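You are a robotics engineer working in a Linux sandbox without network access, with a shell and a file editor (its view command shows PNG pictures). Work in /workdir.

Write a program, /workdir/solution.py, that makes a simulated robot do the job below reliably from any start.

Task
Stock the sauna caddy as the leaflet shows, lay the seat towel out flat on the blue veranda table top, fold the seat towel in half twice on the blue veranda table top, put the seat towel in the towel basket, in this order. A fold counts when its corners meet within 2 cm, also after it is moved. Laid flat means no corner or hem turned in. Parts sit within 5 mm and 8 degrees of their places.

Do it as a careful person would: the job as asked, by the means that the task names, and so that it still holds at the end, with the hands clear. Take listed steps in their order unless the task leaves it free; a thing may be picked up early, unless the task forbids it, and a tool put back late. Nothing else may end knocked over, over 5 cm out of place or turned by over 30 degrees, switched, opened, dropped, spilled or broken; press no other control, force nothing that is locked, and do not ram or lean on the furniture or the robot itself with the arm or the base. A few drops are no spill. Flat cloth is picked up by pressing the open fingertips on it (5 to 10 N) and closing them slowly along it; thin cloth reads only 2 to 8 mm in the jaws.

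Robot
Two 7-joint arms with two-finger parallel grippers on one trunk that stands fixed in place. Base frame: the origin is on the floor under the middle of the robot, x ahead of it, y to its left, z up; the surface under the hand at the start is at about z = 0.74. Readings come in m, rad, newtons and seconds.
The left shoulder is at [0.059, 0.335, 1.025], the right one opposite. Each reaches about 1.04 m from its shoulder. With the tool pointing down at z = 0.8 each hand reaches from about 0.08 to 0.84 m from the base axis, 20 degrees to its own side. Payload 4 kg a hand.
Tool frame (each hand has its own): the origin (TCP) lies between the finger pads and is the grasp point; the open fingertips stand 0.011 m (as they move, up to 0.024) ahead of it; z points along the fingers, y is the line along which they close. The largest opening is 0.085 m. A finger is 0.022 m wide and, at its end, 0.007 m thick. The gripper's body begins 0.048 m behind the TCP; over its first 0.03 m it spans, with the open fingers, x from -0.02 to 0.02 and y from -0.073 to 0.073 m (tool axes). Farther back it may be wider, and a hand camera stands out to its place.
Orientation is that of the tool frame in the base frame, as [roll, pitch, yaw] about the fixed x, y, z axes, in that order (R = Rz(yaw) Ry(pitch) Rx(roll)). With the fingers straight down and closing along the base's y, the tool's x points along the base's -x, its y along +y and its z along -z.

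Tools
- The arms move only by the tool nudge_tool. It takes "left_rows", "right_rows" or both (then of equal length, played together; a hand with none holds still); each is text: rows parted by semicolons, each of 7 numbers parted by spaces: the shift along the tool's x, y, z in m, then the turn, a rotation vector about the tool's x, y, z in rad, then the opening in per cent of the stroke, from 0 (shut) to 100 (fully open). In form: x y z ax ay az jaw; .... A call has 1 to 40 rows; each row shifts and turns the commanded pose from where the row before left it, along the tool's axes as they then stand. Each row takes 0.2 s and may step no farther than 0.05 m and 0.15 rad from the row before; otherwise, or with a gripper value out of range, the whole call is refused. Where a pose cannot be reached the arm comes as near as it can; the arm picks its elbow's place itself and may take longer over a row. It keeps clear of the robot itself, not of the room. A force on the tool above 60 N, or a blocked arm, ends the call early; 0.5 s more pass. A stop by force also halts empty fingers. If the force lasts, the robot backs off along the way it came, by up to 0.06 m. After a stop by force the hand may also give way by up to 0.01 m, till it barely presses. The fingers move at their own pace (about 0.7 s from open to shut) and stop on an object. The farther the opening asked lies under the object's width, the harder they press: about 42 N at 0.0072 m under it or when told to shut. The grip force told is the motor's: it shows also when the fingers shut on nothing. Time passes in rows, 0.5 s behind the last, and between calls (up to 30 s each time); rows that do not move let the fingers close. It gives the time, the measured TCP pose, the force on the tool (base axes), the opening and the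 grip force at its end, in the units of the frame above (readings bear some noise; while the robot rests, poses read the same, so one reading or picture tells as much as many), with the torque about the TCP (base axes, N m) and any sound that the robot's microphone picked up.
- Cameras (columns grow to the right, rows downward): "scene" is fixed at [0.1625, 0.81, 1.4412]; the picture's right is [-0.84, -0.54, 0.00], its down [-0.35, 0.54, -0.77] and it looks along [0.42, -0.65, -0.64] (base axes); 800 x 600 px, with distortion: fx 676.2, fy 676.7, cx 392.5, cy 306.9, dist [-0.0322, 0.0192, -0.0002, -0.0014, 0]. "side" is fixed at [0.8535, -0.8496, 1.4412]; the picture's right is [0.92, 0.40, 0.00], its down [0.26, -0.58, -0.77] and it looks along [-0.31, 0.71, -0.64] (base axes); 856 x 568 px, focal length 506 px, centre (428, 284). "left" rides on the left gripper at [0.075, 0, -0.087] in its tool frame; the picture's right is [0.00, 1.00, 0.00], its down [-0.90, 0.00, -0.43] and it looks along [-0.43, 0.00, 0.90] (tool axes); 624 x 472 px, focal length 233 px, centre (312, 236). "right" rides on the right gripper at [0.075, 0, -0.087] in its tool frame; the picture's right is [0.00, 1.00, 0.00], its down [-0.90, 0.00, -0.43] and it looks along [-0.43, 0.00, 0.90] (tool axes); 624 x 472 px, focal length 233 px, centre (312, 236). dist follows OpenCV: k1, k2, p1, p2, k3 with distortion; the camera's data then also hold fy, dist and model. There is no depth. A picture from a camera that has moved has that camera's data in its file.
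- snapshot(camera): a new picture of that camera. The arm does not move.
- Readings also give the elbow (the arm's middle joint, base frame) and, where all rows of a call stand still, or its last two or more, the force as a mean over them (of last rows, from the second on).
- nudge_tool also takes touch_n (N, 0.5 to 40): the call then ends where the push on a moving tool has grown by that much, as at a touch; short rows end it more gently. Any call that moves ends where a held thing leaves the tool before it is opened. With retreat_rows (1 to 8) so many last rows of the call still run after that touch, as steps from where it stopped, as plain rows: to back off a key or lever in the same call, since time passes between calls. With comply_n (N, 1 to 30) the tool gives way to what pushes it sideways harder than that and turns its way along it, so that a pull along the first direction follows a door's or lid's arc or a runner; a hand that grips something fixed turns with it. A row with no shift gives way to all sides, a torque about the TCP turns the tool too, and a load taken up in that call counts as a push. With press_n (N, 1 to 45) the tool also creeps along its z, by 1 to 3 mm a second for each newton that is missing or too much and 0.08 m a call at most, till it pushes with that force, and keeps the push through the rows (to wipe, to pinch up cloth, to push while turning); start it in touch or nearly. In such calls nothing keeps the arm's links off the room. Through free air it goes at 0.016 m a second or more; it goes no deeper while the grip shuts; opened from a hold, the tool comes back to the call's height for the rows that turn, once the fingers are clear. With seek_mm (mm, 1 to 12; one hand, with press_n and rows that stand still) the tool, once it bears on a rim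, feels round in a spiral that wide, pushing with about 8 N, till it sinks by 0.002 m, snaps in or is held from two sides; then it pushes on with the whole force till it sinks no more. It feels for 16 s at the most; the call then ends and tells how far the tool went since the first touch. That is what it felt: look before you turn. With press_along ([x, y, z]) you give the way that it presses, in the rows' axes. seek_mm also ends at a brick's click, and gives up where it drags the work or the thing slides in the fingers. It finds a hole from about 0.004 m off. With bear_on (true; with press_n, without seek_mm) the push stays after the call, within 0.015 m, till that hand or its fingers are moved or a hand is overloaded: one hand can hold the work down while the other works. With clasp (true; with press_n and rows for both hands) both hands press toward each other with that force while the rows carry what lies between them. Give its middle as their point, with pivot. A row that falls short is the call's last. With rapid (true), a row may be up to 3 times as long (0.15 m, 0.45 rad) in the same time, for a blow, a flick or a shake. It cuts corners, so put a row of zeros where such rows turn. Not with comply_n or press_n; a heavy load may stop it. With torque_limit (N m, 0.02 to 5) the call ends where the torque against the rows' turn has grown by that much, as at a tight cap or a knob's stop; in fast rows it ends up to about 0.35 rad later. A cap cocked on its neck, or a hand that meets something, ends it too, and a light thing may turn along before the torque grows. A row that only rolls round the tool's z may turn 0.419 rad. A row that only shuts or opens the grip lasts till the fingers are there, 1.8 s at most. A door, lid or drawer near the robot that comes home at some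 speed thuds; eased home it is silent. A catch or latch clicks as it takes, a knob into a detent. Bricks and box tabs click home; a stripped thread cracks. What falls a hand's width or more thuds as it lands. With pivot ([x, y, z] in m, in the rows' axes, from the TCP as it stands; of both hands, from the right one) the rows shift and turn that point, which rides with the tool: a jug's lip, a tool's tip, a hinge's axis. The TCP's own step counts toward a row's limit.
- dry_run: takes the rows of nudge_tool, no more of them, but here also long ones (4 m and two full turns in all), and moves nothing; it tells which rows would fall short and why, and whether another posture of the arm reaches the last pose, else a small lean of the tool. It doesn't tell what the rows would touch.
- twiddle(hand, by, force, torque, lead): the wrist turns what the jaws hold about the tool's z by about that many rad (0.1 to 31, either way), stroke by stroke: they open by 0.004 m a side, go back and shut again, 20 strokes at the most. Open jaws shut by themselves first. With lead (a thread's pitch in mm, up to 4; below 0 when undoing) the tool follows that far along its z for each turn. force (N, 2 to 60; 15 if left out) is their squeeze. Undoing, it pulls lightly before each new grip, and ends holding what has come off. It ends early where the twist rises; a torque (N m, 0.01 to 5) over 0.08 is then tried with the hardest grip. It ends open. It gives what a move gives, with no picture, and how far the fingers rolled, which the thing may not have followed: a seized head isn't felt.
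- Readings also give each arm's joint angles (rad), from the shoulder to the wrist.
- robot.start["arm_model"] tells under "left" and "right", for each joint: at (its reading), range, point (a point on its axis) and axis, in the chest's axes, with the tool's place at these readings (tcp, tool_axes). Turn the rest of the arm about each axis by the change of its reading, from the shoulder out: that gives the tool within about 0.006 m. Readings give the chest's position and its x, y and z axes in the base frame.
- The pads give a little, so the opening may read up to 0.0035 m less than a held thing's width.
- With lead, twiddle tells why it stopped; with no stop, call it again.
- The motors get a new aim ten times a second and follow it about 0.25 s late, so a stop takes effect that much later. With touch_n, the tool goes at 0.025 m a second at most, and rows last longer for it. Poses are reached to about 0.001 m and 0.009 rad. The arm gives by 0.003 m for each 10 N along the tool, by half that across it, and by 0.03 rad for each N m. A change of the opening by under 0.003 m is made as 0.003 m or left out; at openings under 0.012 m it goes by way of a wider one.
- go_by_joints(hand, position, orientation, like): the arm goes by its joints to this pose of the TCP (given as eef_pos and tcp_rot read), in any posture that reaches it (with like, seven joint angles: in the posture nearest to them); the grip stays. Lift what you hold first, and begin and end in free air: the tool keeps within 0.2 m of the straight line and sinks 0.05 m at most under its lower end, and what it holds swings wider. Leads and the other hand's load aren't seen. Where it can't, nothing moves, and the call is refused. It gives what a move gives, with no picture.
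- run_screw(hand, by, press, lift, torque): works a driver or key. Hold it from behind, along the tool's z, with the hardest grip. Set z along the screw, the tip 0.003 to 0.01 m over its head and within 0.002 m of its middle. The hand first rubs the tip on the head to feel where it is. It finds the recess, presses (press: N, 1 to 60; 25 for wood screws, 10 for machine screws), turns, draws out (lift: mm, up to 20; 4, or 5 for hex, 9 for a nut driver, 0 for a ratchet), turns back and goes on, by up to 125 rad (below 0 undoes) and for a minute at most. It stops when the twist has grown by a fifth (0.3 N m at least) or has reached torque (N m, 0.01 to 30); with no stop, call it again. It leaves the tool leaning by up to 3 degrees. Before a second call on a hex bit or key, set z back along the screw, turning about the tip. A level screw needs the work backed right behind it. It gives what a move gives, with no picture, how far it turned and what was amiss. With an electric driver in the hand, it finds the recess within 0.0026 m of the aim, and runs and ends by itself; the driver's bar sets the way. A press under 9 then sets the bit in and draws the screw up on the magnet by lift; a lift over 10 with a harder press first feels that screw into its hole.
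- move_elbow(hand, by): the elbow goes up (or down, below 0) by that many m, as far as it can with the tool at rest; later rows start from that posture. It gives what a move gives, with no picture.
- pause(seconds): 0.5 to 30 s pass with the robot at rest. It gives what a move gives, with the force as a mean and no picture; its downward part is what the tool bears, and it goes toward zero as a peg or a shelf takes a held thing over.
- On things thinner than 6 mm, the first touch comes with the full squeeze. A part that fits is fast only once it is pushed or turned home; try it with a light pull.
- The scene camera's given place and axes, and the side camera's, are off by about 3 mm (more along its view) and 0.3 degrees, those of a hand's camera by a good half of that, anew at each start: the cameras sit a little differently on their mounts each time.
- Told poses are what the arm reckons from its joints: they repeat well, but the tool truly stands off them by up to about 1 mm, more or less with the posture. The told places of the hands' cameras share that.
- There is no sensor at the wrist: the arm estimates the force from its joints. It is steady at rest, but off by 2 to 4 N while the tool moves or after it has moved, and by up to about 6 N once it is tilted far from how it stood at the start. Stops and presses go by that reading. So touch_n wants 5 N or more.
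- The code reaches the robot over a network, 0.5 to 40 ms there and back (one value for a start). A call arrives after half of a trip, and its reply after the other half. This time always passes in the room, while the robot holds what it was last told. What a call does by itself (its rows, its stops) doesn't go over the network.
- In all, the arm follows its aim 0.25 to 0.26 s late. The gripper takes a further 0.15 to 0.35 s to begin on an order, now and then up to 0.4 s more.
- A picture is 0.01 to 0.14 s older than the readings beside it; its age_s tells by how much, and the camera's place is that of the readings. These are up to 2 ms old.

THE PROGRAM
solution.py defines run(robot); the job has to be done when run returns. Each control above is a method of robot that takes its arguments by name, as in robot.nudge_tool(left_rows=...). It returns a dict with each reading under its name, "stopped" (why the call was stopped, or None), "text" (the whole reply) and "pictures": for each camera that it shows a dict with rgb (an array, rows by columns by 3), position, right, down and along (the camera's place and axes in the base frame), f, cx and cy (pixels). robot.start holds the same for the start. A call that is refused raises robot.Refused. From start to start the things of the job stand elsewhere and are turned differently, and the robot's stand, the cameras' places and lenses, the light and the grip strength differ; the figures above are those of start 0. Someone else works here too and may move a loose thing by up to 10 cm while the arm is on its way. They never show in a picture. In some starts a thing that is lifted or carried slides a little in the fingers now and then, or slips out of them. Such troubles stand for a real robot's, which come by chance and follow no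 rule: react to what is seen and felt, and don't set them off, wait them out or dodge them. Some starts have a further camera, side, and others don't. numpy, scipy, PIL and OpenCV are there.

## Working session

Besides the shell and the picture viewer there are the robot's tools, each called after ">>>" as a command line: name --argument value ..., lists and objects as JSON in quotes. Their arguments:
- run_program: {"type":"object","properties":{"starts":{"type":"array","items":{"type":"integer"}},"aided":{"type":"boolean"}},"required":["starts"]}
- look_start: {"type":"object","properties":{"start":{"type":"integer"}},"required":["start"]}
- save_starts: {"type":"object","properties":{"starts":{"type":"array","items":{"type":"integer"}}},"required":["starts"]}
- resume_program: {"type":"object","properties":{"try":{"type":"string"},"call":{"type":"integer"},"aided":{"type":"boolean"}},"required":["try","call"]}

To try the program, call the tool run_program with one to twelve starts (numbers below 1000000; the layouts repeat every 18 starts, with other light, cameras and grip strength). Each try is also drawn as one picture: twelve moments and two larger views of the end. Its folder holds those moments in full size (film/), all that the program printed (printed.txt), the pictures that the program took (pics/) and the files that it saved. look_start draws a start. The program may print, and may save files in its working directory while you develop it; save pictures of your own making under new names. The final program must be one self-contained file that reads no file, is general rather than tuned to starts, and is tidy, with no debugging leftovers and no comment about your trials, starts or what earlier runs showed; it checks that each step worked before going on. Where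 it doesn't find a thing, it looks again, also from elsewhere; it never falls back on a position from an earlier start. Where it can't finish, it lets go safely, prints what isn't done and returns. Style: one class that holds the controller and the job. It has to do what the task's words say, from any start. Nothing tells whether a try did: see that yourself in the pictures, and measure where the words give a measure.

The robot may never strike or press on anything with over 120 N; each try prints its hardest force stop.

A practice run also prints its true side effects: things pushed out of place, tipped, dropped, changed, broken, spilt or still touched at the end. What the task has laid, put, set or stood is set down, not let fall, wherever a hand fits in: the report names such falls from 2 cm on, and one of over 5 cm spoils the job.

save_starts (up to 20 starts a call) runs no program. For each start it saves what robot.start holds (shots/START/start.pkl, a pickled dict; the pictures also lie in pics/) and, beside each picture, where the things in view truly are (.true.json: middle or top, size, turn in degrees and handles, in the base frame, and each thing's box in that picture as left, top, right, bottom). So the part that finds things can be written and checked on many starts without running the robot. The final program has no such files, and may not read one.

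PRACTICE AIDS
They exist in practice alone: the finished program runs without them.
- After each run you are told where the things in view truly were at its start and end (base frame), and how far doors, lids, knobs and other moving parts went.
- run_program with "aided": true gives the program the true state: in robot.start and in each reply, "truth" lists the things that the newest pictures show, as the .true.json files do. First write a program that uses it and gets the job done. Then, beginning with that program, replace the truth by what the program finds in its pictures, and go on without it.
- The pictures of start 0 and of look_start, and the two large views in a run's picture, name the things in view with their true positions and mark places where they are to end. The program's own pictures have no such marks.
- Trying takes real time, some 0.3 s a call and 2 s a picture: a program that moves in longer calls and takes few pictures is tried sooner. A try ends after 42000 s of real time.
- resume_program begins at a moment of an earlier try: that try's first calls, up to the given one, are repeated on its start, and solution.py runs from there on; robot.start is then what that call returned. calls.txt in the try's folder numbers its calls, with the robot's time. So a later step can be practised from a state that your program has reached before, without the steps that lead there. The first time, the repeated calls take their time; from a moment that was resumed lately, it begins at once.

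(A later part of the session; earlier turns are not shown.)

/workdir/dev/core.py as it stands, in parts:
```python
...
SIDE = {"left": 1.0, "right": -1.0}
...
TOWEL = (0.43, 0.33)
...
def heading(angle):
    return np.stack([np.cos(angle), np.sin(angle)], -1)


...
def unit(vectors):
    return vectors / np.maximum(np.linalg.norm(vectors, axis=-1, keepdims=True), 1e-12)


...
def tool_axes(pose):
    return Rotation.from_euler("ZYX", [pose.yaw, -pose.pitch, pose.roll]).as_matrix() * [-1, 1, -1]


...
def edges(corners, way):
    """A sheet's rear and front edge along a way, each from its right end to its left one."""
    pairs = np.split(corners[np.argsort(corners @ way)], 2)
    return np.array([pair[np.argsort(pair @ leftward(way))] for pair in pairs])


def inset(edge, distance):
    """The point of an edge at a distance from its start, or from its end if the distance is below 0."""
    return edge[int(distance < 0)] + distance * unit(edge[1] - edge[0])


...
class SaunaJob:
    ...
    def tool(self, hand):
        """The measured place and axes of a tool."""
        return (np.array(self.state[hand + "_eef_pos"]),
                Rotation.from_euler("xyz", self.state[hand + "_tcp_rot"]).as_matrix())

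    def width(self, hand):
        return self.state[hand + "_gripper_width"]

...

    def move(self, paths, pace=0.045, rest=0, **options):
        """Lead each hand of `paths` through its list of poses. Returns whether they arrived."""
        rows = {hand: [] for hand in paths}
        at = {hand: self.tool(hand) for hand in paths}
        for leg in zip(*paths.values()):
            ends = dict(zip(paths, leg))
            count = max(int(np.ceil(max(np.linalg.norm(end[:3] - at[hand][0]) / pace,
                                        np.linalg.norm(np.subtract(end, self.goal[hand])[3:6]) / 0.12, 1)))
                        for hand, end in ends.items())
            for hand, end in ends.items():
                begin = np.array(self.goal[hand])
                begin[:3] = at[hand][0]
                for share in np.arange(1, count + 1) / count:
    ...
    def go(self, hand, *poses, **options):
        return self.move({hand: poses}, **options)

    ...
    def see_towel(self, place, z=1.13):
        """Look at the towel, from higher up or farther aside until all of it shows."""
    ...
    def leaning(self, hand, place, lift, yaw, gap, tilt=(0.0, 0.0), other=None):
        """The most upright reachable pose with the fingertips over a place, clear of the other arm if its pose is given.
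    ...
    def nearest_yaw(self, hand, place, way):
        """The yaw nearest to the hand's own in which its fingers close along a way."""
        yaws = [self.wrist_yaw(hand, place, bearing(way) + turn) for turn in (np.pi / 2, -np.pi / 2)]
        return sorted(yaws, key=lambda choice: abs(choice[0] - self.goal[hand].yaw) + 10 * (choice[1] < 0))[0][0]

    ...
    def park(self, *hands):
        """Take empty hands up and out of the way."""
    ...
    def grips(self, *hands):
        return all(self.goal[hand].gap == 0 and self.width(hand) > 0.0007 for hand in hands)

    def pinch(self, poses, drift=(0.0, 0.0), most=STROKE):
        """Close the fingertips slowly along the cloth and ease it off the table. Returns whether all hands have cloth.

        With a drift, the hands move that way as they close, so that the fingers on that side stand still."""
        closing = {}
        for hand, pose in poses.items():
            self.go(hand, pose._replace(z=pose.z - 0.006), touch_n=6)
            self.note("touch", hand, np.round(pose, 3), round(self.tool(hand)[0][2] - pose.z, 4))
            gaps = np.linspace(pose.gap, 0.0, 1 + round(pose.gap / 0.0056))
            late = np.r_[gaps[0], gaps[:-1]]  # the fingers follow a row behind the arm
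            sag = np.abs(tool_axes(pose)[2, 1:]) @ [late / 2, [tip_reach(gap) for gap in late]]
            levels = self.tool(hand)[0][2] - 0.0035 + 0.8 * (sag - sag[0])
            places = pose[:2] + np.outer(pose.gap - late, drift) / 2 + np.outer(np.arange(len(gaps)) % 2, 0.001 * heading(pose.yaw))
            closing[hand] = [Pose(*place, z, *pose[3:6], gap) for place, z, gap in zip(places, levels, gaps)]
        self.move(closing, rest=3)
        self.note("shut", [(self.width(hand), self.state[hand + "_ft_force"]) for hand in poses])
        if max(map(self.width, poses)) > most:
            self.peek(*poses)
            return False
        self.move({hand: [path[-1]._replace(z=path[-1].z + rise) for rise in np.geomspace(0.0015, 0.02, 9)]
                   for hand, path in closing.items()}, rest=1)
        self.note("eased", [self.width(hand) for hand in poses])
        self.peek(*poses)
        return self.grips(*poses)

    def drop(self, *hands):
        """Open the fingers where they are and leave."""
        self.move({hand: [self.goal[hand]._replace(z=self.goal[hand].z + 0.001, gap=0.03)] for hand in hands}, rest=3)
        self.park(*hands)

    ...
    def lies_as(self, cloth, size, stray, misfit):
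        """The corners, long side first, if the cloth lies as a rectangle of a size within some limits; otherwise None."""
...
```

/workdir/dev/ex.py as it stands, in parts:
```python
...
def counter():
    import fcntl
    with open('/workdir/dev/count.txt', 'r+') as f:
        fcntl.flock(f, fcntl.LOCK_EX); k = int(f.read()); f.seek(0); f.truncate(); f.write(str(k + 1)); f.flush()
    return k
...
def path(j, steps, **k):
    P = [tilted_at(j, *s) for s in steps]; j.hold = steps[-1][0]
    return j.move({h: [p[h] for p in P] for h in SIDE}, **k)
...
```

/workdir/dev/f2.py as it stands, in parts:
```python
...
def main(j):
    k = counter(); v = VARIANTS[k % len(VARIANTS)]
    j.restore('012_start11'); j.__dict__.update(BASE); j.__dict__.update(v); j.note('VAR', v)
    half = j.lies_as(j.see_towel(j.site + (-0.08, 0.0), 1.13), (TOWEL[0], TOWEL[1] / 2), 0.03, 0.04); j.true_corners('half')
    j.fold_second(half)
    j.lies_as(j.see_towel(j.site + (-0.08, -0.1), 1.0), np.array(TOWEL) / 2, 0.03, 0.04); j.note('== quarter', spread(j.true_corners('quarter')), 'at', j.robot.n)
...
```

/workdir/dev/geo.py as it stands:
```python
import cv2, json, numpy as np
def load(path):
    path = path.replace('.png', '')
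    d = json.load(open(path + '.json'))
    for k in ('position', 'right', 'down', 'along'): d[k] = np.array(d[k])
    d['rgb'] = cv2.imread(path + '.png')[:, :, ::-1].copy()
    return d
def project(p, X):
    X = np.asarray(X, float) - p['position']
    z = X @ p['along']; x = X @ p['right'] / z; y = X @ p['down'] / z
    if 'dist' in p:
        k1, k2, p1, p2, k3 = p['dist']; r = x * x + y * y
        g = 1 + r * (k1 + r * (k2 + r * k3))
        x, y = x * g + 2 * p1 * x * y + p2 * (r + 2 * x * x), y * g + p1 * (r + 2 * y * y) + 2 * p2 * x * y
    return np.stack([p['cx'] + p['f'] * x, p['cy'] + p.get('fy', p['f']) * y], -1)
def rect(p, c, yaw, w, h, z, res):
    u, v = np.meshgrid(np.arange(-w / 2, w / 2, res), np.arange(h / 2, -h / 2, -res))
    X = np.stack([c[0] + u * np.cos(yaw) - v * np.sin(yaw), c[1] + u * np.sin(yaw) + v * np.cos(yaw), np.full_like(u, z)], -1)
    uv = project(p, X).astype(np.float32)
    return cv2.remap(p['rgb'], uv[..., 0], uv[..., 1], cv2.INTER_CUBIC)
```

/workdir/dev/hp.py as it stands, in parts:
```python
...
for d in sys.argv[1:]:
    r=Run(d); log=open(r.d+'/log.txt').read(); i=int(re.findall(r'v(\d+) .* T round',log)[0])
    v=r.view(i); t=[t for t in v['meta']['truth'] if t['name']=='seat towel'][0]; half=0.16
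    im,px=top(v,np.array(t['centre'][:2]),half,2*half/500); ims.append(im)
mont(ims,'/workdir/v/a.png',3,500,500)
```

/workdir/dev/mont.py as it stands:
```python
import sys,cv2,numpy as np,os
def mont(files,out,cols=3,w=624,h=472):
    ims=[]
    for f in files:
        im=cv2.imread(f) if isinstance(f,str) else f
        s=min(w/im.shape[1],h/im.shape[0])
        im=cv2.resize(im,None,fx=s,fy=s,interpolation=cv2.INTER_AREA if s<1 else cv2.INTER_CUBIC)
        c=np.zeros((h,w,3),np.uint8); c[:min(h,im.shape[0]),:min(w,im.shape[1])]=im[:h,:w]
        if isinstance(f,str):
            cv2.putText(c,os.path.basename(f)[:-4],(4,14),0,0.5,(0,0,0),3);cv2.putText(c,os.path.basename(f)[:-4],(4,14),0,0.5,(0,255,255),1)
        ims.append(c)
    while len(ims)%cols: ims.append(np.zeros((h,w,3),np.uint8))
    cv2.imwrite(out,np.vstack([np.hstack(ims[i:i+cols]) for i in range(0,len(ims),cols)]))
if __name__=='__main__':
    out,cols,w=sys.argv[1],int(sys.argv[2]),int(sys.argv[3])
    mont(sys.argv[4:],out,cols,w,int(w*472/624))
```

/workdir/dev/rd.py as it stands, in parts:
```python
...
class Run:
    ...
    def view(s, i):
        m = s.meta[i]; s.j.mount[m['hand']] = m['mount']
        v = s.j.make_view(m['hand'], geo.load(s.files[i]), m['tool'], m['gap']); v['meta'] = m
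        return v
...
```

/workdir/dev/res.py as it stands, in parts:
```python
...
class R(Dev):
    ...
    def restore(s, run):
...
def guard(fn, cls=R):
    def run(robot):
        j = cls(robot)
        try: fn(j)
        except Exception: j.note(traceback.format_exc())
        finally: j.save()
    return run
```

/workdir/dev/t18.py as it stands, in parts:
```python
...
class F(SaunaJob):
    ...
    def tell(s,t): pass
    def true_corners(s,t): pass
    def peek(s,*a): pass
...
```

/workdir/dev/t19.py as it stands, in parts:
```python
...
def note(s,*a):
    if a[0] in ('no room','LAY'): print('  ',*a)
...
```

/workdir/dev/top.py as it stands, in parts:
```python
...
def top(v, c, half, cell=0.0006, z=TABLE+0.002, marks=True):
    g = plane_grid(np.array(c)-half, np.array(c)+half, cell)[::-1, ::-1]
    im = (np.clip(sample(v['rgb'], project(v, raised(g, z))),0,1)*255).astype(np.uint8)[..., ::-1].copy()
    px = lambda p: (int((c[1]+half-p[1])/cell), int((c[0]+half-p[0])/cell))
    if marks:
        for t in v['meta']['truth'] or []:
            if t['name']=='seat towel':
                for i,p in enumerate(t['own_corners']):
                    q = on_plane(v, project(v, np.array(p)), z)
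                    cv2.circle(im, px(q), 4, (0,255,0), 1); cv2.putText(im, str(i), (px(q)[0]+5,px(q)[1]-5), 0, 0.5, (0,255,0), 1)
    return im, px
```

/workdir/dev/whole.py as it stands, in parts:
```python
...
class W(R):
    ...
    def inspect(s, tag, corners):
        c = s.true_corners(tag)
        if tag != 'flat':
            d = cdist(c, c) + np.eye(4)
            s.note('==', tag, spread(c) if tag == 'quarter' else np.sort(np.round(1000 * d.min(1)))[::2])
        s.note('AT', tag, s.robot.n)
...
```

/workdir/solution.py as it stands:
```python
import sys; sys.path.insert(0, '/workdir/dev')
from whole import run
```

```bash
cd /workdir/dev; cat top.py; cat > hp2.py <<'E'
from top import *
import re
r=Run(sys.argv[1]); log=open(r.d+'/log.txt').read(); i=int(re.findall(r'v(\d+) .* T round',log)[0])
v=r.view(i); t=[t for t in v['meta']['truth'] if t['name']=='seat towel'][0]; half=0.15
im,px=top(v,np.array(t['centre'][:2]),half,2*half/700)
for k,c in enumerate(t['own_corners']):
    p=px(np.array(c[:2])); cv2.circle(im,tuple(int(a) for a in p),5,(0,255,0),1); cv2.putText(im,str(k),tuple(int(a)+6 for a in p),0,0.7,(0,255,0),2)
sc=cv2.imread('/workdir/start0/pics/000_scene.png')[185:310,405:590]; sc=cv2.resize(sc,None,fx=3.78,fy=2.8,interpolation=cv2.INTER_CUBIC)
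sd=cv2.imread('/workdir/start0/pics/000_side.png'); print(sd.shape)
import json
b=[t for t in json.load(open('/workdir/shots/0/pics/000_side.true.json')) if t['name']=='seat towel'][0]['box'] if os.path.exists('/workdir/shots/0/pics/000_side.true.json') else None
print(b)
cv2.imwrite('/workdir/v/a.png',im)
E
sed -i '1a import os' hp2.py; python hp2.py 084_start23; ls ../shots/0/pics
```

```text
from rd import *
def top(v, c, half, cell=0.0006, z=TABLE+0.002, marks=True):
    g = plane_grid(np.array(c)-half, np.array(c)+half, cell)[::-1, ::-1]
    im = (np.clip(sample(v['rgb'], project(v, raised(g, z))),0,1)*255).astype(np.uint8)[..., ::-1].copy()
    px = lambda p: (int((c[1]+half-p[1])/cell), int((c[0]+half-p[0])/cell))
    if marks:
        for t in v['meta']['truth'] or []:
            if t['name']=='seat towel':
                for i,p in enumerate(t['own_corners']):
                    q = on_plane(v, project(v, np.array(p)), z)
                    cv2.circle(im, px(q), 4, (0,255,0), 1); cv2.putText(im, str(i), (px(q)[0]+5,px(q)[1]-5), 0, 0.5, (0,255,0), 1)
    return im, px
(568, 856, 3)
000_left.json
000_left.png
000_left.true.json
000_right.json
000_right.png
000_right.true.json
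000_scene.json
000_scene.png
000_scene.true.json
000_side.json
000_side.png
000_side.true.jsonTraceback (most recent call last):
  File "/workdir/dev/hp2.py", line 12, in <module>
    b=[t for t in json.load(open('/workdir/shots/0/pics/000_side.true.json')) if t['name']=='seat towel'][0]['box'] if os.path.exists('/workdir/shots/0/pics/000_side.true.json') else None
                                                                                 ~^^^^^^^^
TypeError: string indices must be integers, not 'str'
```

```bash
cd /workdir/dev; cat > hp2.py <<'E'
from top import *
import re, json
ims=[]
for d in sys.argv[1:]:
    r=Run(d); log=open(r.d+'/log.txt').read(); i=int(re.findall(r'v(\d+) .* T round',log)[0])
    v=r.view(i); t=[t for t in v['meta']['truth'] if t['name']=='seat towel'][0]; half=0.15
    ims.append(top(v,np.array(t['centre'][:2]),half,2*half/600,z=0.755)[0])
    v=r.view(i+1); ims.append(cv2.resize((v['rgb'][...,::-1]*255).astype(np.uint8),(600,454)))
d=json.load(open('/workdir/shots/0/pics/000_side.true.json')); L=d if isinstance(d,list) else [x for x in d.values() if isinstance(x,list)][0]
b=[t for t in L if t['name']=='seat towel'][0]['box']
sd=cv2.imread('/workdir/start0/pics/000_side.png')[b[1]-15:b[3]+15,b[0]-10:b[2]+10]; ims.append(cv2.resize(sd,None,fx=600/sd.shape[1],fy=600/sd.shape[1],interpolation=cv2.INTER_CUBIC))
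sd=cv2.imread('/workdir/start0/pics/000_scene.png')[185:310,410:585]; ims.append(cv2.resize(sd,None,fx=600/sd.shape[1],fy=600/sd.shape[1],interpolation=cv2.INTER_CUBIC))
out=np.zeros((1200,1200,3),np.uint8)
for k,im in enumerate(ims[:4]): out[600*(k//2):600*(k//2)+im.shape[0],600*(k%2):600*(k%2)+im.shape[1]]=im[:600,:600]
cv2.imwrite('/workdir/v/a.png',out)
E
python hp2.py 084_start23
```

```text
Traceback (most recent call last):
  File "/workdir/dev/hp2.py", line 14, in <module>
    for k,im in enumerate(ims[:4]): out[600*(k//2):600*(k//2)+im.shape[0],600*(k%2):600*(k%2)+im.shape[1]]=im[:600,:600]
                                    ~~~^^^^^^^^^^^^^^^^^^^^^^^^^^^^^^^^^^^^^^^^^^^^^^^^^^^^^^^^^^^^^^^^^^^
ValueError: could not broadcast input array from shape (600,600,3) into shape (601,600,3)
```

View /workdir/v/a.png

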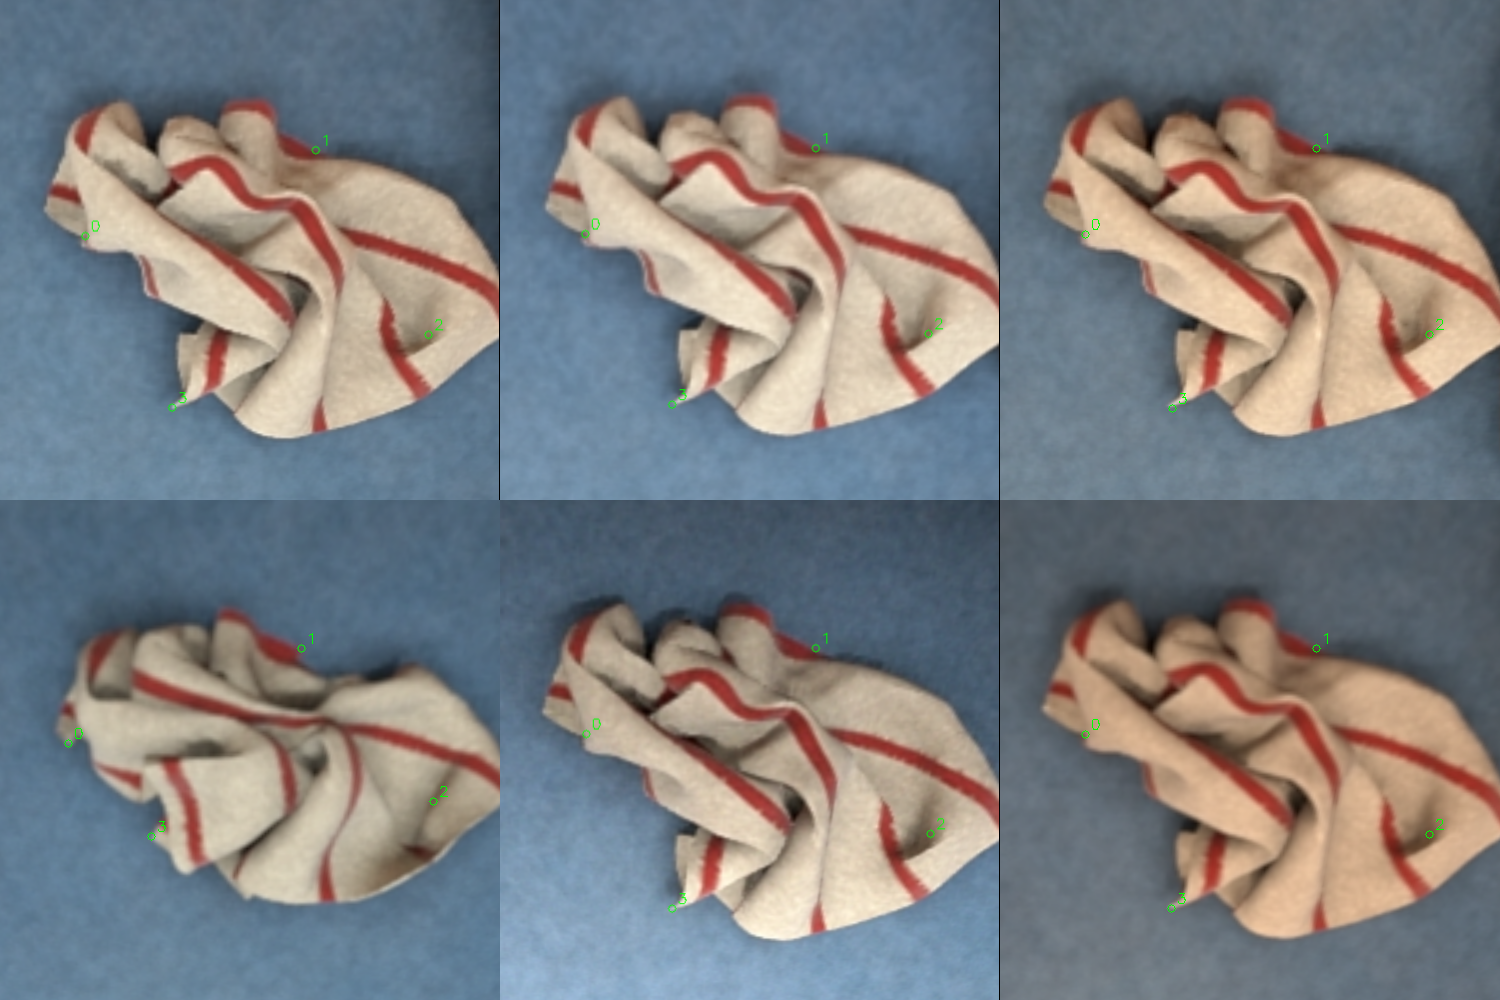

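```bash
cd /workdir/dev; grep -n -A14 "STEP first" ../runs/084_start21/log.txt | cut -c1-230 | head -40; grep -n -A14 "STEP first" ../runs/084_start18/log.txt | cut -c1-230 | head -18; cat mb.py | head -5; cat wv.py /tmp/sh.py
```

```text
179:[396 v98 t700 r2955] STEP first
180-[399 v98 t709 r2965] touch left [ 0.666  0.282  0.761  1.586 -0.     0.05   0.058] -0.0002
181-[400 v98 t711 r2968] touch right [ 0.666 -0.033  0.761 -1.559  0.    -0.05   0.058] -0.0001
182-[401 v98 t714 r2987] shut [(0.0045, [3.3, 1.1, 5.7]), (0.0015, [3.8, -2.2, 6.9])]
183-[402 v98 t717 r3009] eased [0.0015, 0.0015]
184-[405 v100 t717 r3012] C pinched [[343, 338, 1], [354, -87, 17], [659, -85, 27], [637, 337, 33]] 0.774
185-[408 v100 t723 r3055] C down [[340, 335, 1], [351, -87, 17], [390, -93, 27], [396, 333, 32]] 0.773
186-[416 v104 t727 r3066] C left [[330, 334, 0], [342, -87, 17], [365, -94, 4], [365, 337, 5]] 0.758
187-[416 v104 t727 r3066] iron ['left', 'right']
188-[418 v104 t730 r3073] level left 0.0019
189-[419 v104 t732 r3083] level right 0.0019
190-[427 v107 t744 r3116] T round open 0.55 top 0.758 [[0.329, 0.332, 0.741], [0.342, -0.085, 0.758], [0.365, -0.093, 0.744], [0.365, 0.334, 0.746]]
191-[427 v107 t744 r3116] sheet [-1. 18. 12. 18.] stray 6.8 area 1.131
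192-[427 v107 t744 r3116] sheet [  -1. -147.   12. -147.] stray 6.8 area 0.565
193-[427 v107 t744 r3116] STEP spread
--
236:[506 v129 t874 r3522] STEP first
237-[509 v129 t882 r3531] touch left [0.642 0.277 0.761 1.548 0.    0.05  0.058] -0.0003
238-[510 v129 t884 r3536] touch right [ 0.629 -0.04   0.761 -1.618  0.    -0.05   0.058] -0.0004
239-[511 v129 t887 r3555] shut [(0.0047, [3.6, 0.2, 7.5]), (0.002, [3.9, -0.8, 6.8])]
240-[512 v129 t890 r3573] eased [0.0015, 0.002]
241-[515 v131 t890 r3575] C pinched [[326, 348, 8], [311, -75, 14], [599, -87, 21], [629, 324, 25]] 0.774
242-[518 v131 t895 r3615] C down [[327, 345, 10], [307, -77, 14], [355, -73, 22], [369, 330, 29]] 0.776
243-[526 v135 t899 r3635] C left [[324, 345, 9], [297, -75, 15], [302, -69, 18], [343, 336, 3]] 0.766
244-[526 v135 t899 r3635] iron ['left', 'right']
245-[528 v135 t903 r3642] level left 0.0021
246-[529 v135 t905 r3648] level right 0.0018
223:[430 v113 t804 r2949] STEP first
224-[433 v113 t813 r2961] touch left [ 0.715  0.174  0.761  1.594 -0.     0.05   0.058] -0.0004
225-[434 v113 t815 r2968] touch right [ 0.715 -0.141  0.761 -1.59  -0.    -0.05   0.058] -0.0002
226-[435 v113 t818 r2987] shut [(0.0084, [1.1, -0.5, 6.2]), (0.0016, [1.3, 0.4, 6.9])]
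227-[436 v113 t821 r3004] eased [0.0024, 0.0016]
228-[439 v115 t821 r3007] C pinched [[693, -198, 20], [690, 195, 52], [394, 222, 8], [408, -185, 20]] 0.793
229-[442 v115 t827 r3054] C down [[433, -182, 25], [467, 185, 49], [388, 221, 8], [409, -189, 20]] 0.79
230-[450 v119 t832 r3069] C left [[431, -193, 4], [398, 212, 10], [383, 221, 8], [408, -191, 19]] 0.76
231-[450 v119 t832 r3069] iron ['left', 'right']
232-[452 v119 t835 r3075] level left 0.0016
233-[453 v119 t837 r3083] level right 0.0016
"""multi-bite experiments"""
from ex import *
HALF = (TOWEL[1], TOWEL[0] / 2)
class W(R):
    def watch(s): s.look('right')
"""wv.py cols width run [x0 y0 x1 y1] : the watching camera's views, upright"""
from rd import *
r=Run(sys.argv[3]); x0,y0,x1,y1=[int(a) for a in sys.argv[4:8]] or (200,170,420,330); ims=[]
for i,m in enumerate(r.meta):
    if m['by']=='watch':
        im=cv2.imread(r.files[i])[y0:y1,x0:x1][::-1,::-1]; im=cv2.resize(im,None,fx=3,fy=3,interpolation=cv2.INTER_CUBIC)
        cv2.putText(im,'v%d'%i,(2,24),0,0.9,(0,255,255),2); ims.append(im)
w=int(sys.argv[2]); mont(ims,'/workdir/v/a.png',int(sys.argv[1]),w,int(w*(y1-y0)/(x1-x0)))
import re,glob,sys,numpy as np
for d in sorted(glob.glob('/workdir/runs/'+sys.argv[1]), key=lambda d:int(d.split('start')[1])):
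    L=open(d+'/log.txt').read().split('\n')
    for i,l in enumerate(L):
        m=re.search(r'v(\d+) .* T round open (\S+) top (\S+) (.*)',l)
        if m and float(m[2])>0.93:
            c=np.array(eval(m[4])); s=np.linalg.norm(np.roll(c,-1,0)[:,:2]-c[:,:2],axis=1)
            sh=[x for x in L[i+1:i+5] if 'sheet' in x]; st=[x for x in L[i+1:i+6] if 'STEP' in x]
            print(d.split('start')[1],'v'+m[1],m[2],m[3],np.round(1000*s).astype(int),np.round(1000*(c[:,2]-.741)).astype(int), sh[-1].split('sheet')[1] if sh else '', st[0].split('STEP')[1] if st else '')
```

```bash
cd /workdir/dev; for s in 19 23 30 31 33 35; do echo s$s; grep -B1 -A10 "STEP first" ../runs/084_start$s/log.txt | grep -E "touch|shut|eased| C |AT" | cut -d']' -f2- | cut -c1-150; done
```

```text
s19
 AT flat 258
 touch left [0.693 0.095 0.761 1.567 0.    0.05  0.058] -0.0001
 touch right [ 0.693 -0.219  0.761 -1.579 -0.    -0.05   0.058] -0.0006
 shut [(0.0028, [4.1, -2.5, 8.2]), (0.0024, [2.1, 2.5, 7.1])]
 eased [0.0024, 0.0024]
 C pinched [[380, 158, 8], [371, -272, 0], [697, -262, 4], [686, 130, 8]] 0.768
 C down [[374, 157, 8], [374, -270, 0], [460, -247, 2], [450, 123, 2]] 0.767
 C left [[371, 156, 8], [367, -270, 0], [369, -276, 8], [361, 146, 7]] 0.756
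s23
 AT flat 239
 touch left [0.704 0.168 0.761 1.536 0.    0.05  0.058] -0.0001
 touch right [ 0.697 -0.141  0.761 -1.589 -0.    -0.05   0.058] -0.0004
 shut [(0.0027, [0.4, 0.1, 4.9]), (0.0024, [1.4, 0.8, 7.9])]
 eased [0.0027, 0.0024]
 C pinched [[386, 236, 2], [381, -192, 0], [697, -186, 28], [682, 205, 30]] 0.772
 C down [[381, 236, 3], [381, -192, 0], [446, -197, 15], [453, 210, 18]] 0.768
 C left [[378, 236, 2], [381, -193, 0], [382, -195, 13], [410, 206, 39]] 0.78
s30
 AT flat 262
 touch left [0.588 0.172 0.761 1.561 0.    0.05  0.058] 0.0
 touch right [ 0.588 -0.139  0.761 -1.57  -0.    -0.05   0.058] 0.0003
 shut [(0.0025, [1.8, 0.3, 7.5]), (0.0025, [2.3, -0.2, 7.1])]
 eased [0.0025, 0.0025]
 C pinched [[269, 238, 0], [273, -196, 0], [586, -166, 30], [569, 206, 37]] 0.778
 C down [[263, 236, 0], [274, -193, 0], [343, -178, 21], [341, 200, 29]] 0.77
 C left [[244, 235, 0], [264, -197, 0], [259, -190, 7], [249, 216, 3]] 0.76
s31
 AT flat 403
 touch left [0.676 0.142 0.761 1.601 0.    0.05  0.058] -0.0003
 touch right [ 0.683 -0.173  0.761 -1.55   0.    -0.05   0.058] 0.0001
 shut [(0.0023, [3.9, -0.8, 6.3]), (0.0021, [-0.5, 0.0, 7.0])]
 eased [0.0023, 0.0021]
 C pinched [[359, -240, 0], [357, 193, 1], [670, 183, 18], [660, -216, 40]] 0.781
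 C down [[364, -241, 1], [362, 195, 1], [423, 179, 6], [421, -219, 39]] 0.782
 C left [[363, -241, 1], [359, 194, 1], [357, 187, 3], [371, -226, 18]] 0.759
s33
 AT flat 376
 touch left [ 0.717  0.148  0.761  1.562 -0.     0.05   0.058] -0.0004
 touch right [ 0.717 -0.156  0.761 -1.532 -0.    -0.05   0.058] -0.0004
 shut [(0.0027, [0.8, 0.4, 5.9]), (0.0034, [1.5, -0.1, 6.2])]
 eased [0.0027, 0.0023]
 C pinched [[397, -225, 5], [406, 206, 15], [709, 194, 18], [714, -197, 9]] 0.77
 C down [[380, -226, 1], [411, 204, 16], [465, 195, 7], [453, -217, 5]] 0.772
 C left [[366, -224, 1], [400, 205, 9], [395, 199, 5], [367, -215, 12]] 0.758
s35
 AT flat 255
 touch left [ 0.634  0.255  0.761  1.587 -0.     0.05   0.058] -0.0019
 touch right [ 0.637 -0.056  0.761 -1.562 -0.    -0.05   0.058] -0.0011
 shut [(0.0023, [0.7, 1.1, 13.0]), (0.0023, [2.5, -2.7, 12.8])]
 eased [0.0023, 0.0023]
 C pinched [[313, 313, 0], [323, -118, 11], [619, -97, 34], [625, 301, 10]] 0.775
 C down [[305, 310, 0], [328, -118, 13], [372, -113, 35], [388, 296, 8]] 0.776
 C left [[299, 307, 0], [326, -121, 7], [326, -117, 7], [297, 303, 5]] 0.758
```

```bash
cd /workdir/dev; cat > pk.py <<'E'
"""raw hand pictures: pk.py cols width run:view,view ... [crop]"""
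from rd import *
cols,w=int(sys.argv[1]),int(sys.argv[2]); ims=[]
x0,y0,x1,y1=170,130,454,400
for a in sys.argv[3:]:
    if a[0]=='[': x0,y0,x1,y1=eval(a); continue
    d,vs=a.split(':'); r=Run(d)
    for i in map(int,vs.split(',')):
        im=cv2.imread(r.files[i])[y0:y1,x0:x1]; im=cv2.resize(im,None,fx=2,fy=2,interpolation=cv2.INTER_CUBIC)
        cv2.putText(im,f"{d.split('start')[1]} v{i} {r.meta[i]['hand'][0]}",(2,24),0,0.9,(0,255,255),2); ims.append(im)
mont(ims,'/workdir/v/a.png',cols,w,int(w*(y1-y0)/(x1-x0)))
E
python pk.py 6 260 084_start21:99,100,101,102,103,104 084_start35:70,71,72,73,74,75 084_start19:70,71,72,73,74,75
```

```text
(no output)
```

View /workdir/v/a.png

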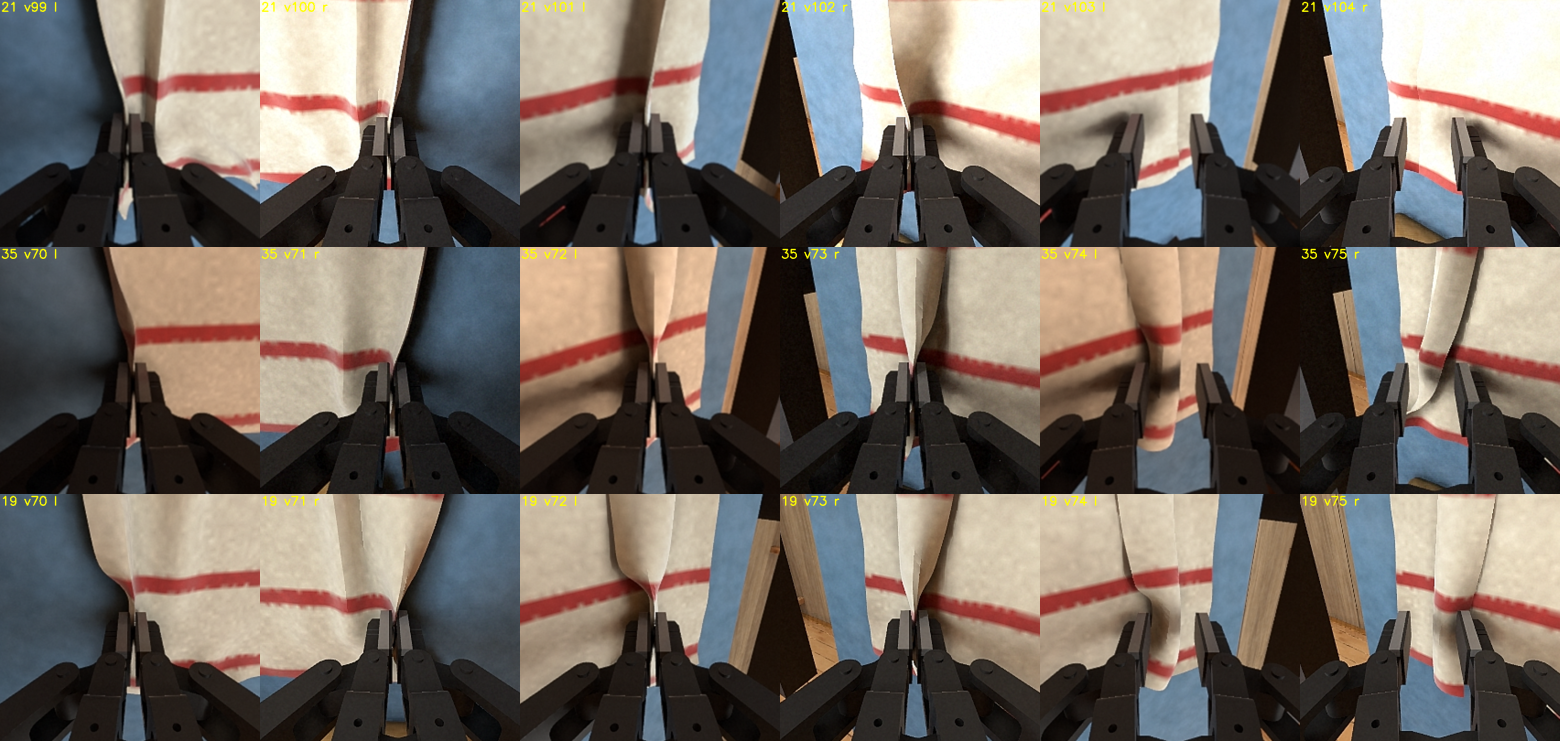

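```bash
cd /workdir/dev; cp core.py core_084.py
cat > j1.py <<'E'
"""fold 1 by a turned-up lip"""
from whole import *
class J(W):
    PATH = ((-12, 0), (-9, 0), (-6, 0), (-3, 0), (0, 0), (3, 0), (6, 4), (9, 8), (12, 12), (15, 12), (18, 11.5), (21, 11))
    D = 0.046; LAND = 0.0; FLOOR = 0.0024; CLEAR = 0.0045; AT = 0.02
    def turn_up(s, grips):
        """grips: hand -> edge point, inward way, yaw"""
        def pose(hand, outer, inner, lift, rise):
            edge, way, yaw = grips[hand]
            lean = rise / np.hypot(inner - outer + 0.007, rise)
            return s.leaning(hand, edge + (outer + inner) / 2 * way, lift, yaw, (inner - outer) / np.sqrt(1 - lean ** 2), -lean * way)
        path = np.array(s.PATH) / 1000
        first = lambda hand, lift: pose(hand, path[0, 0], s.D, lift, -s.FLOOR)
        if not s.move({hand: [first(hand, lift) for lift in (0.12, 0.025)] for hand in grips}, rest=1): return False
        level = {}
        for hand in grips:
            s.go(hand, first(hand, -0.006), touch_n=6); level[hand] = s.tool(hand)[0][2] - first(hand, 0).z
        s.note('level', level)
        def run(steps):
            paths = {}
            for hand in grips:
                P = [pose(hand, o, i, level[hand] + l, r) for o, i, l, r in steps]
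                paths[hand] = [a._replace(gap=b.gap) for a, b in zip(P[:1] + P, P + P[-1:])]
            s.move(paths, rest=2); s.note('w', [(s.width(h), s.state[h + '_ft_force'][2]) for h in grips]); s.peek(*grips); s.true_corners('p')
        steps = [(o, s.D, min(z, s.FLOOR) - 0.003, z - s.FLOOR) for o, z in path]
        run(steps[:9]); run(steps[8:])
        o, z = path[-1]
        run([steps[-1], (o - 0.001, s.D, s.CLEAR, 0.005), (s.AT - 0.002, s.D - 0.004, s.CLEAR, 0.0)] + [(s.AT - 0.002, i, s.CLEAR, 0.0) for i in np.arange(s.D - 0.01, s.AT + 0.003, -0.006)] + [(s.AT, s.AT, s.CLEAR, 0.0)] * 2)
        s.move({hand: [s.goal[hand]._replace(z=s.goal[hand].z + 0.015)] for hand in grips}, pace=0.005, rest=1)
        s.note('eased', [s.width(h) for h in grips]); s.peek(*grips)
        return s.grips(*grips)
    def fold_lip(s, grips):
        ways = {hand: unit(goal - edge) for hand, (edge, goal) in grips.items()}
        yaws = {hand: s.nearest_yaw(hand, (edge + goal) / 2, ways[hand]) for hand, (edge, goal) in grips.items()}
        depth = 0.018
        flap = np.mean([np.linalg.norm(goal - edge) for edge, goal in grips.values()]) / 2 - depth
        def at(hand, share, along, lift, tilt, gap=0.0):
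            edge, goal = grips[hand]
            return s.leaning(hand, edge + share * (goal - edge) + along * ways[hand], lift, yaws[hand], gap, tilt * ways[hand])
        def lead(*points, **options):
            return s.move({hand: [at(hand, *point) for point in points] for hand in grips}, **options)
        s.park(*SIDE)
        if not s.turn_up({hand: (grips[hand][0], ways[hand], yaws[hand]) for hand in grips}):
            s.drop(*grips); return False
        s.true_corners('pinched')
        lead(*((0.5, -flap * np.cos(swing), 0.85 * flap * np.sin(swing), s.LAND * max(0.0, swing - 1.2) / 1.1) for swing in np.arange(0.5, 2.4, 0.3)), pace=0.03, rest=1)
        lead((1, -depth - 0.012, 0.035, s.LAND), (1, -depth, 0.011, s.LAND), pace=0.015, rest=1)
        s.true_corners('down'); s.peek(*grips)
        lead((1, 0.012 - depth, 0.011, s.LAND, 0.028), rest=3); s.true_corners('open'); s.peek(*grips)
        lead((1, 0.034 - depth, 0.012, s.LAND, 0.028), pace=0.012)
        lead((1, 0.034 - depth, 0.1, 0.0, 0.028)); s.true_corners('left'); s.peek(*grips)
        return True
def main(j):
    k = counter(); v = VARIANTS[k % len(VARIANTS)]
    j.restore(v.get('FROM', '012_start11')); j.__dict__.update(v); j.note('VAR', v)
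    cloth = j.see_towel(j.site); j.tell('round'); corners = j.lies_as(cloth, TOWEL, 0.03, 0.03)
    moving, goal = edges(corners, heading(np.pi))
    j.fold_lip({hand: (inset(moving, end * 0.06), inset(goal, end * 0.06)) for hand, end in SIDE.items()})
    j.park(*SIDE); j.see_towel(j.site); j.tell('round'); j.inspect('half', None)
VARIANTS = [dict()]
run = guard(main, J)
E
cat /tmp/fk.py; echo 0 > count.txt; sed -i 's/from .* import run/from j1 import run/' ../solution.py; python /tmp/fk.py j1 2>&1 | tail -5; echo 0 > count.txt
```

```text
import sys,os,importlib; sys.path.insert(0,'/workdir/dev'); os.chdir('/tmp')
from fake import *
import res
res.R.true_corners=lambda s,*a: np.array([[324,-54,741],[326,-56,756],[653,-54,760],[660,-50,747]])/1000
res.R.save=lambda s:None
res.R.see_towel=lambda s,p,z=1: np.array(p)
res.R.lies_as=lambda s,p,size,*a: np.roll(p+SQUARE*np.array(size)[::-1],-1,0)
k=open('/workdir/dev/count.txt').read()
m=importlib.import_module(sys.argv[1]); m.run(Fake())
open('/workdir/dev/count.txt','w').write(k)
print(''.join(open('log.txt').readlines()[5:])[-1800:]); os._exit(0)
```

```bash
cat /tmp/log.txt | cut -c1-200 | tail -20
```

```text
[0 v-1 t0 r0] calibrated [0.5185 0.432  4.7348] 1 [0.7416 0.1548 0.2183 0.5557 1.5992 0.9539]
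[0 v-1 t0 r0] leaflet [ 0.7348  0.2318 -0.0935]
[0 v-1 t0 r0] front 0.27400000000000013 basket [ 0.5363 -0.4247 -0.4135]
[0 v-1 t0 r0] site [0.49  0.025]
[0 v-1 t0 r0] STOCKED
[0 v-1 t0 r0] VAR {}
[4 v-1 t0 r0] level {'left': np.float64(-0.005996749304148952), 'right': np.float64(-0.006004809729346139)}
[5 v-1 t0 r0] w [(np.float64(0.034935), 0.0), (np.float64(0.034935), 0.0)]
[8 v1 t0 r0] w [(np.float64(0.025925), 0.0), (np.float64(0.025925), 0.0)]
[11 v3 t0 r0] w [(0.005, 0.0), (0.005, 0.0)]
[14 v5 t0 r0] eased [0.005, 0.005]
[28 v13 t0 r0] == half [15. 15.]
[28 v13 t0 r0] AT half 28
```

```bash
cd /workdir/dev; python - <<'E'
s=open('core.py').read()
s=s.replace('''    def move(self, paths, pace=0.045, rest=0, **options):
        """Lead each hand of `paths` through its list of poses. Returns whether they arrived."""
        rows = {hand: [] for hand in paths}
        at = {hand: self.tool(hand) for hand in paths}
''','''    def move(self, paths, pace=0.045, rest=0, pressing=False, **options):
        """Lead each hand of `paths` through its list of poses. Returns whether they arrived.

        Hands that are pressing stand off their goals, so they go on from the goals."""
        rows = {hand: [] for hand in paths}
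        at = {hand: (np.array(self.goal[hand][:3]), tool_axes(self.goal[hand])) if pressing else self.tool(hand) for hand in paths}
''')
open('core.py','w').write(s)
s=open('j1.py').read()
s=s.replace("def run(steps):","def run(steps, pressing=True):").replace("s.move(paths, rest=2)","s.move(paths, rest=2, pressing=pressing)").replace("run(steps[:9]);","run(steps[:9], False);")
open('j1.py','w').write(s)
E
```

```text
(no output)
```

>>> resume_program --try "015_start11" --call 224 --aided true

```text
start 11: the program ran to its end; ended at 433 s after 40 calls; force stops 0; side effects: none; picture: runs/085_start11/film.png
truly, at the start (base frame, m): sauna caddy middle [0.518, 0.431, 0.751], turned -89.0 degrees; brown scent bottle middle [0.473, 0.252, 0.785], turned -10.0 degrees; green scent bottle middle [0.456, 0.054, 0.785], turned 76.0 degrees; grey scent bottle middle [0.583, 0.138, 0.785], turned 20.0 degrees; foot balm pot middle [0.299, 0.191, 0.766], turned 135.0 degrees; round yellow soap middle [0.364, 0.019, 0.758], turned -65.0 degrees; round bath brush middle [0.482, 0.181, 0.773], turned -59.0 degrees; berry cordial can middle [0.591, 0.212, 0.786], turned 46.0 degrees; berry cordial can middle [0.641, -0.006, 0.786], turned 26.0 degrees; seat towel middle [0.446, -0.115, 0.759], its own corners [[0.456, -0.01, 0.741], [0.511, -0.158, 0.741], [0.392, -0.23, 0.742], [0.347, -0.063, 0.756]], 27% lying open; blue veranda table top top [0.62, -0.05, 0.74], turned -90.0 degrees; towel basket top [0.538, -0.43, 0.745], turned -114.0 degrees; towel basket middle [0.538, -0.43, 0.76], turned -114.0 degrees; sauna caddy leaflet middle [0.83, 0.223, 0.873], turned -95.0 degrees
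truly, at the end (base frame, m): sauna caddy middle [0.518, 0.431, 0.751], turned -89.0 degrees; brown scent bottle middle [0.561, 0.468, 0.793], turned -92.0 degrees; green scent bottle middle [0.563, 0.397, 0.793], turned 136.0 degrees; grey scent bottle middle [0.483, 0.466, 0.793], turned 19.0 degrees; foot balm pot middle [0.484, 0.395, 0.774], turned 135.0 degrees; round yellow soap middle [0.405, 0.463, 0.766], turned -65.0 degrees; round bath brush middle [0.407, 0.393, 0.781], turned -59.0 degrees; berry cordial can middle [0.639, 0.399, 0.794], turned 39.0 degrees; berry cordial can middle [0.637, 0.47, 0.794], turned 25.0 degrees; seat towel middle [0.399, 0.055, 0.742], its own corners [[0.32, 0.268, 0.744], [0.32, -0.163, 0.745], [0.315, -0.155, 0.747], [0.326, 0.254, 0.764]], 51% lying open; blue veranda table top top [0.62, -0.05, 0.74], turned -90.0 degrees; towel basket top [0.538, -0.43, 0.745], turned -114.0 degrees; towel basket middle [0.538, -0.43, 0.76], turned -114.0 degrees
```

```bash
cd /workdir/dev; tail -n +6 ../runs/085_start11/log.txt | cut -c1-200; python pk.py 8 200 085_start11:1,3,5,7,9,11,13,15,2,4,6,8,10,12,14,15
```

```text
[0 v-1 t392 r0] VAR {}
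[2 v0 t393 r2] T round open 0.99 top 0.751 [[0.32, 0.268, 0.744], [0.321, -0.161, 0.75], [0.653, -0.158, 0.749], [0.655, 0.273, 0.744]]
[2 v0 t393 r2] sheet [ 5. -0. -1.  4.] stray 5.3 area 1.018
[6 v0 t403 r17] level {'left': np.float64(0.00026592413328108133), 'right': np.float64(-3.407586671899665e-05)}
[7 v0 t406 r30] w [(0.0353, 3.4), (0.0338, 3.8)]
[10 v2 t406 r32] C p [[320, 268, 3], [321, -161, 9], [642, -157, 19], [650, 268, 1]] 0.76
[11 v2 t413 r55] w [(0.0248, 4.7), (0.0256, 3.8)]
[14 v4 t413 r57] C p [[320, 268, 3], [321, -161, 9], [632, -153, 26], [647, 259, 1]] 0.767
[15 v4 t416 r69] w [(0.0022, -0.4), (0.0022, 0.1)]
[18 v6 t416 r72] C p [[320, 268, 3], [321, -161, 9], [639, -154, 18], [651, 259, 4]] 0.759
[19 v6 t418 r80] eased [0.0022, 0.0022]
[22 v8 t418 r82] C pinched [[320, 268, 3], [322, -162, 9], [634, -153, 34], [649, 262, 25]] 0.775
[25 v8 t424 r113] C down [[320, 268, 3], [321, -162, 9], [327, -153, 23], [346, 253, 29]] 0.77
[29 v10 t425 r121] C open [[320, 268, 3], [320, -163, 4], [315, -155, 6], [326, 254, 23]] 0.764
[34 v12 t428 r130] C left [[320, 268, 3], [320, -163, 4], [315, -155, 6], [326, 254, 23]] 0.764
[39 v15 t433 r136] T round open 0.51 top 0.764 [[0.32, 0.268, 0.744], [0.32, -0.163, 0.745], [0.315, -0.155, 0.747], [0.326, 0.254, 0.764]]
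[40 v15 t433 r137] C half [[320, 268, 3], [320, -163, 4], [315, -155, 6], [326, 254, 23]] 0.764
[40 v15 t433 r137] == half [10. 25.]
[40 v15 t433 r137] AT half 40
```

View /workdir/v/a.png

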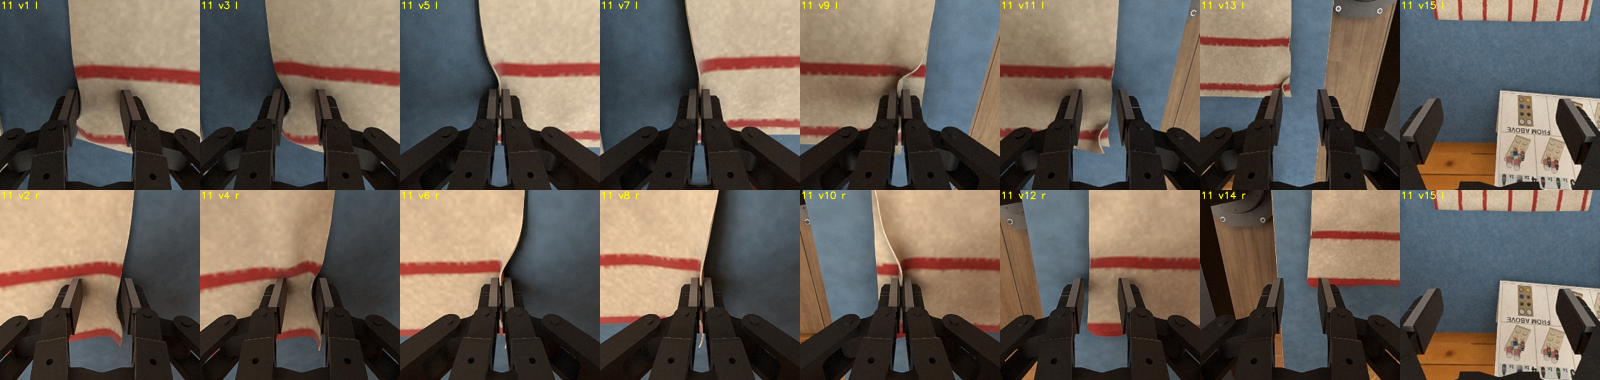

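```bash
cd /workdir/dev
python - <<'E'
s=open('j1.py').read()
a=s.index("def main(j):")
s=s[:a]+'''def main(j):
    k = counter(); v = VARIANTS[k % len(VARIANTS)]
    j.restore(v.get('FROM', '012_start11')); j.__dict__.update(v); j.note('VAR', v)
    if v.get('FIRST', True):
        cloth = j.see_towel(j.site); j.tell('round'); corners = j.lies_as(cloth, TOWEL, 0.03, 0.03)
        moving, goal = edges(corners, heading(np.pi))
        j.fold_lip({hand: (inset(moving, end * j.IN1), inset(goal, end * j.IN1)) for hand, end in SIDE.items()})
        j.park(*SIDE)
    cloth = j.see_towel(j.site); j.tell('round'); j.inspect('half', None)
    corners = j.lies_as(cloth, (TOWEL[0], TOWEL[1] / 2), 0.03, 0.03)
    moving, goal = edges(corners, heading(-np.pi / 2)); j.FLOOR = 0.0046; j.CLEAR = 0.0065
    j.fold_lip({'left': (inset(moving, j.IN2), inset(goal, j.IN2))})
    j.park(*SIDE); j.see_towel(corners.mean(0) - (0, 0.1), 1.0); j.tell('round'); j.inspect('quarter', None)
VARIANTS = [dict(IN1=0.016, IN2=0.04)]
run = guard(main, J)
'''
open('j1.py','w').write(s)
E
python /tmp/fk.py j1; tail -3 /tmp/log.txt
```

```text
[38 v16 t0 r0] eased [0.005]
[48 v20 t0 r1] == quarter 336
[48 v20 t0 r1] AT quarter 48
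```

>>> resume_program --try "015_start11" --call 224 --aided true

```text
start 11: the program ran to its end; ended at 468 s after 70 calls; force stops 0; side effects: none; picture: runs/086_start11/film.png
truly, at the start (base frame, m): sauna caddy middle [0.518, 0.431, 0.751], turned -89.0 degrees; brown scent bottle middle [0.473, 0.252, 0.785], turned -10.0 degrees; green scent bottle middle [0.456, 0.054, 0.785], turned 76.0 degrees; grey scent bottle middle [0.583, 0.138, 0.785], turned 20.0 degrees; foot balm pot middle [0.299, 0.191, 0.766], turned 135.0 degrees; round yellow soap middle [0.364, 0.019, 0.758], turned -65.0 degrees; round bath brush middle [0.482, 0.181, 0.773], turned -59.0 degrees; berry cordial can middle [0.591, 0.212, 0.786], turned 46.0 degrees; berry cordial can middle [0.641, -0.006, 0.786], turned 26.0 degrees; seat towel middle [0.446, -0.115, 0.759], its own corners [[0.456, -0.01, 0.741], [0.511, -0.158, 0.741], [0.392, -0.23, 0.742], [0.347, -0.063, 0.756]], 27% lying open; blue veranda table top top [0.62, -0.05, 0.74], turned -90.0 degrees; towel basket top [0.538, -0.43, 0.745], turned -114.0 degrees; towel basket middle [0.538, -0.43, 0.76], turned -114.0 degrees; sauna caddy leaflet middle [0.83, 0.223, 0.873], turned -95.0 degrees
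truly, at the end (base frame, m): sauna caddy middle [0.518, 0.431, 0.751], turned -89.0 degrees; brown scent bottle middle [0.561, 0.468, 0.793], turned -92.0 degrees; green scent bottle middle [0.563, 0.397, 0.793], turned 136.0 degrees; grey scent bottle middle [0.483, 0.466, 0.793], turned 19.0 degrees; foot balm pot middle [0.484, 0.395, 0.774], turned 135.0 degrees; round yellow soap middle [0.405, 0.463, 0.766], turned -65.0 degrees; round bath brush middle [0.407, 0.393, 0.781], turned -59.0 degrees; berry cordial can middle [0.639, 0.399, 0.794], turned 39.0 degrees; berry cordial can middle [0.637, 0.47, 0.794], turned 25.0 degrees; seat towel middle [0.388, -0.049, 0.746], its own corners [[0.359, -0.169, 0.75], [0.314, -0.138, 0.741], [0.313, -0.142, 0.744], [0.323, -0.176, 0.741]], 26% lying open; blue veranda table top top [0.62, -0.05, 0.74], turned -90.0 degrees; towel basket top [0.538, -0.43, 0.745], turned -114.0 degrees; towel basket middle [0.538, -0.43, 0.76], turned -114.0 degrees
```

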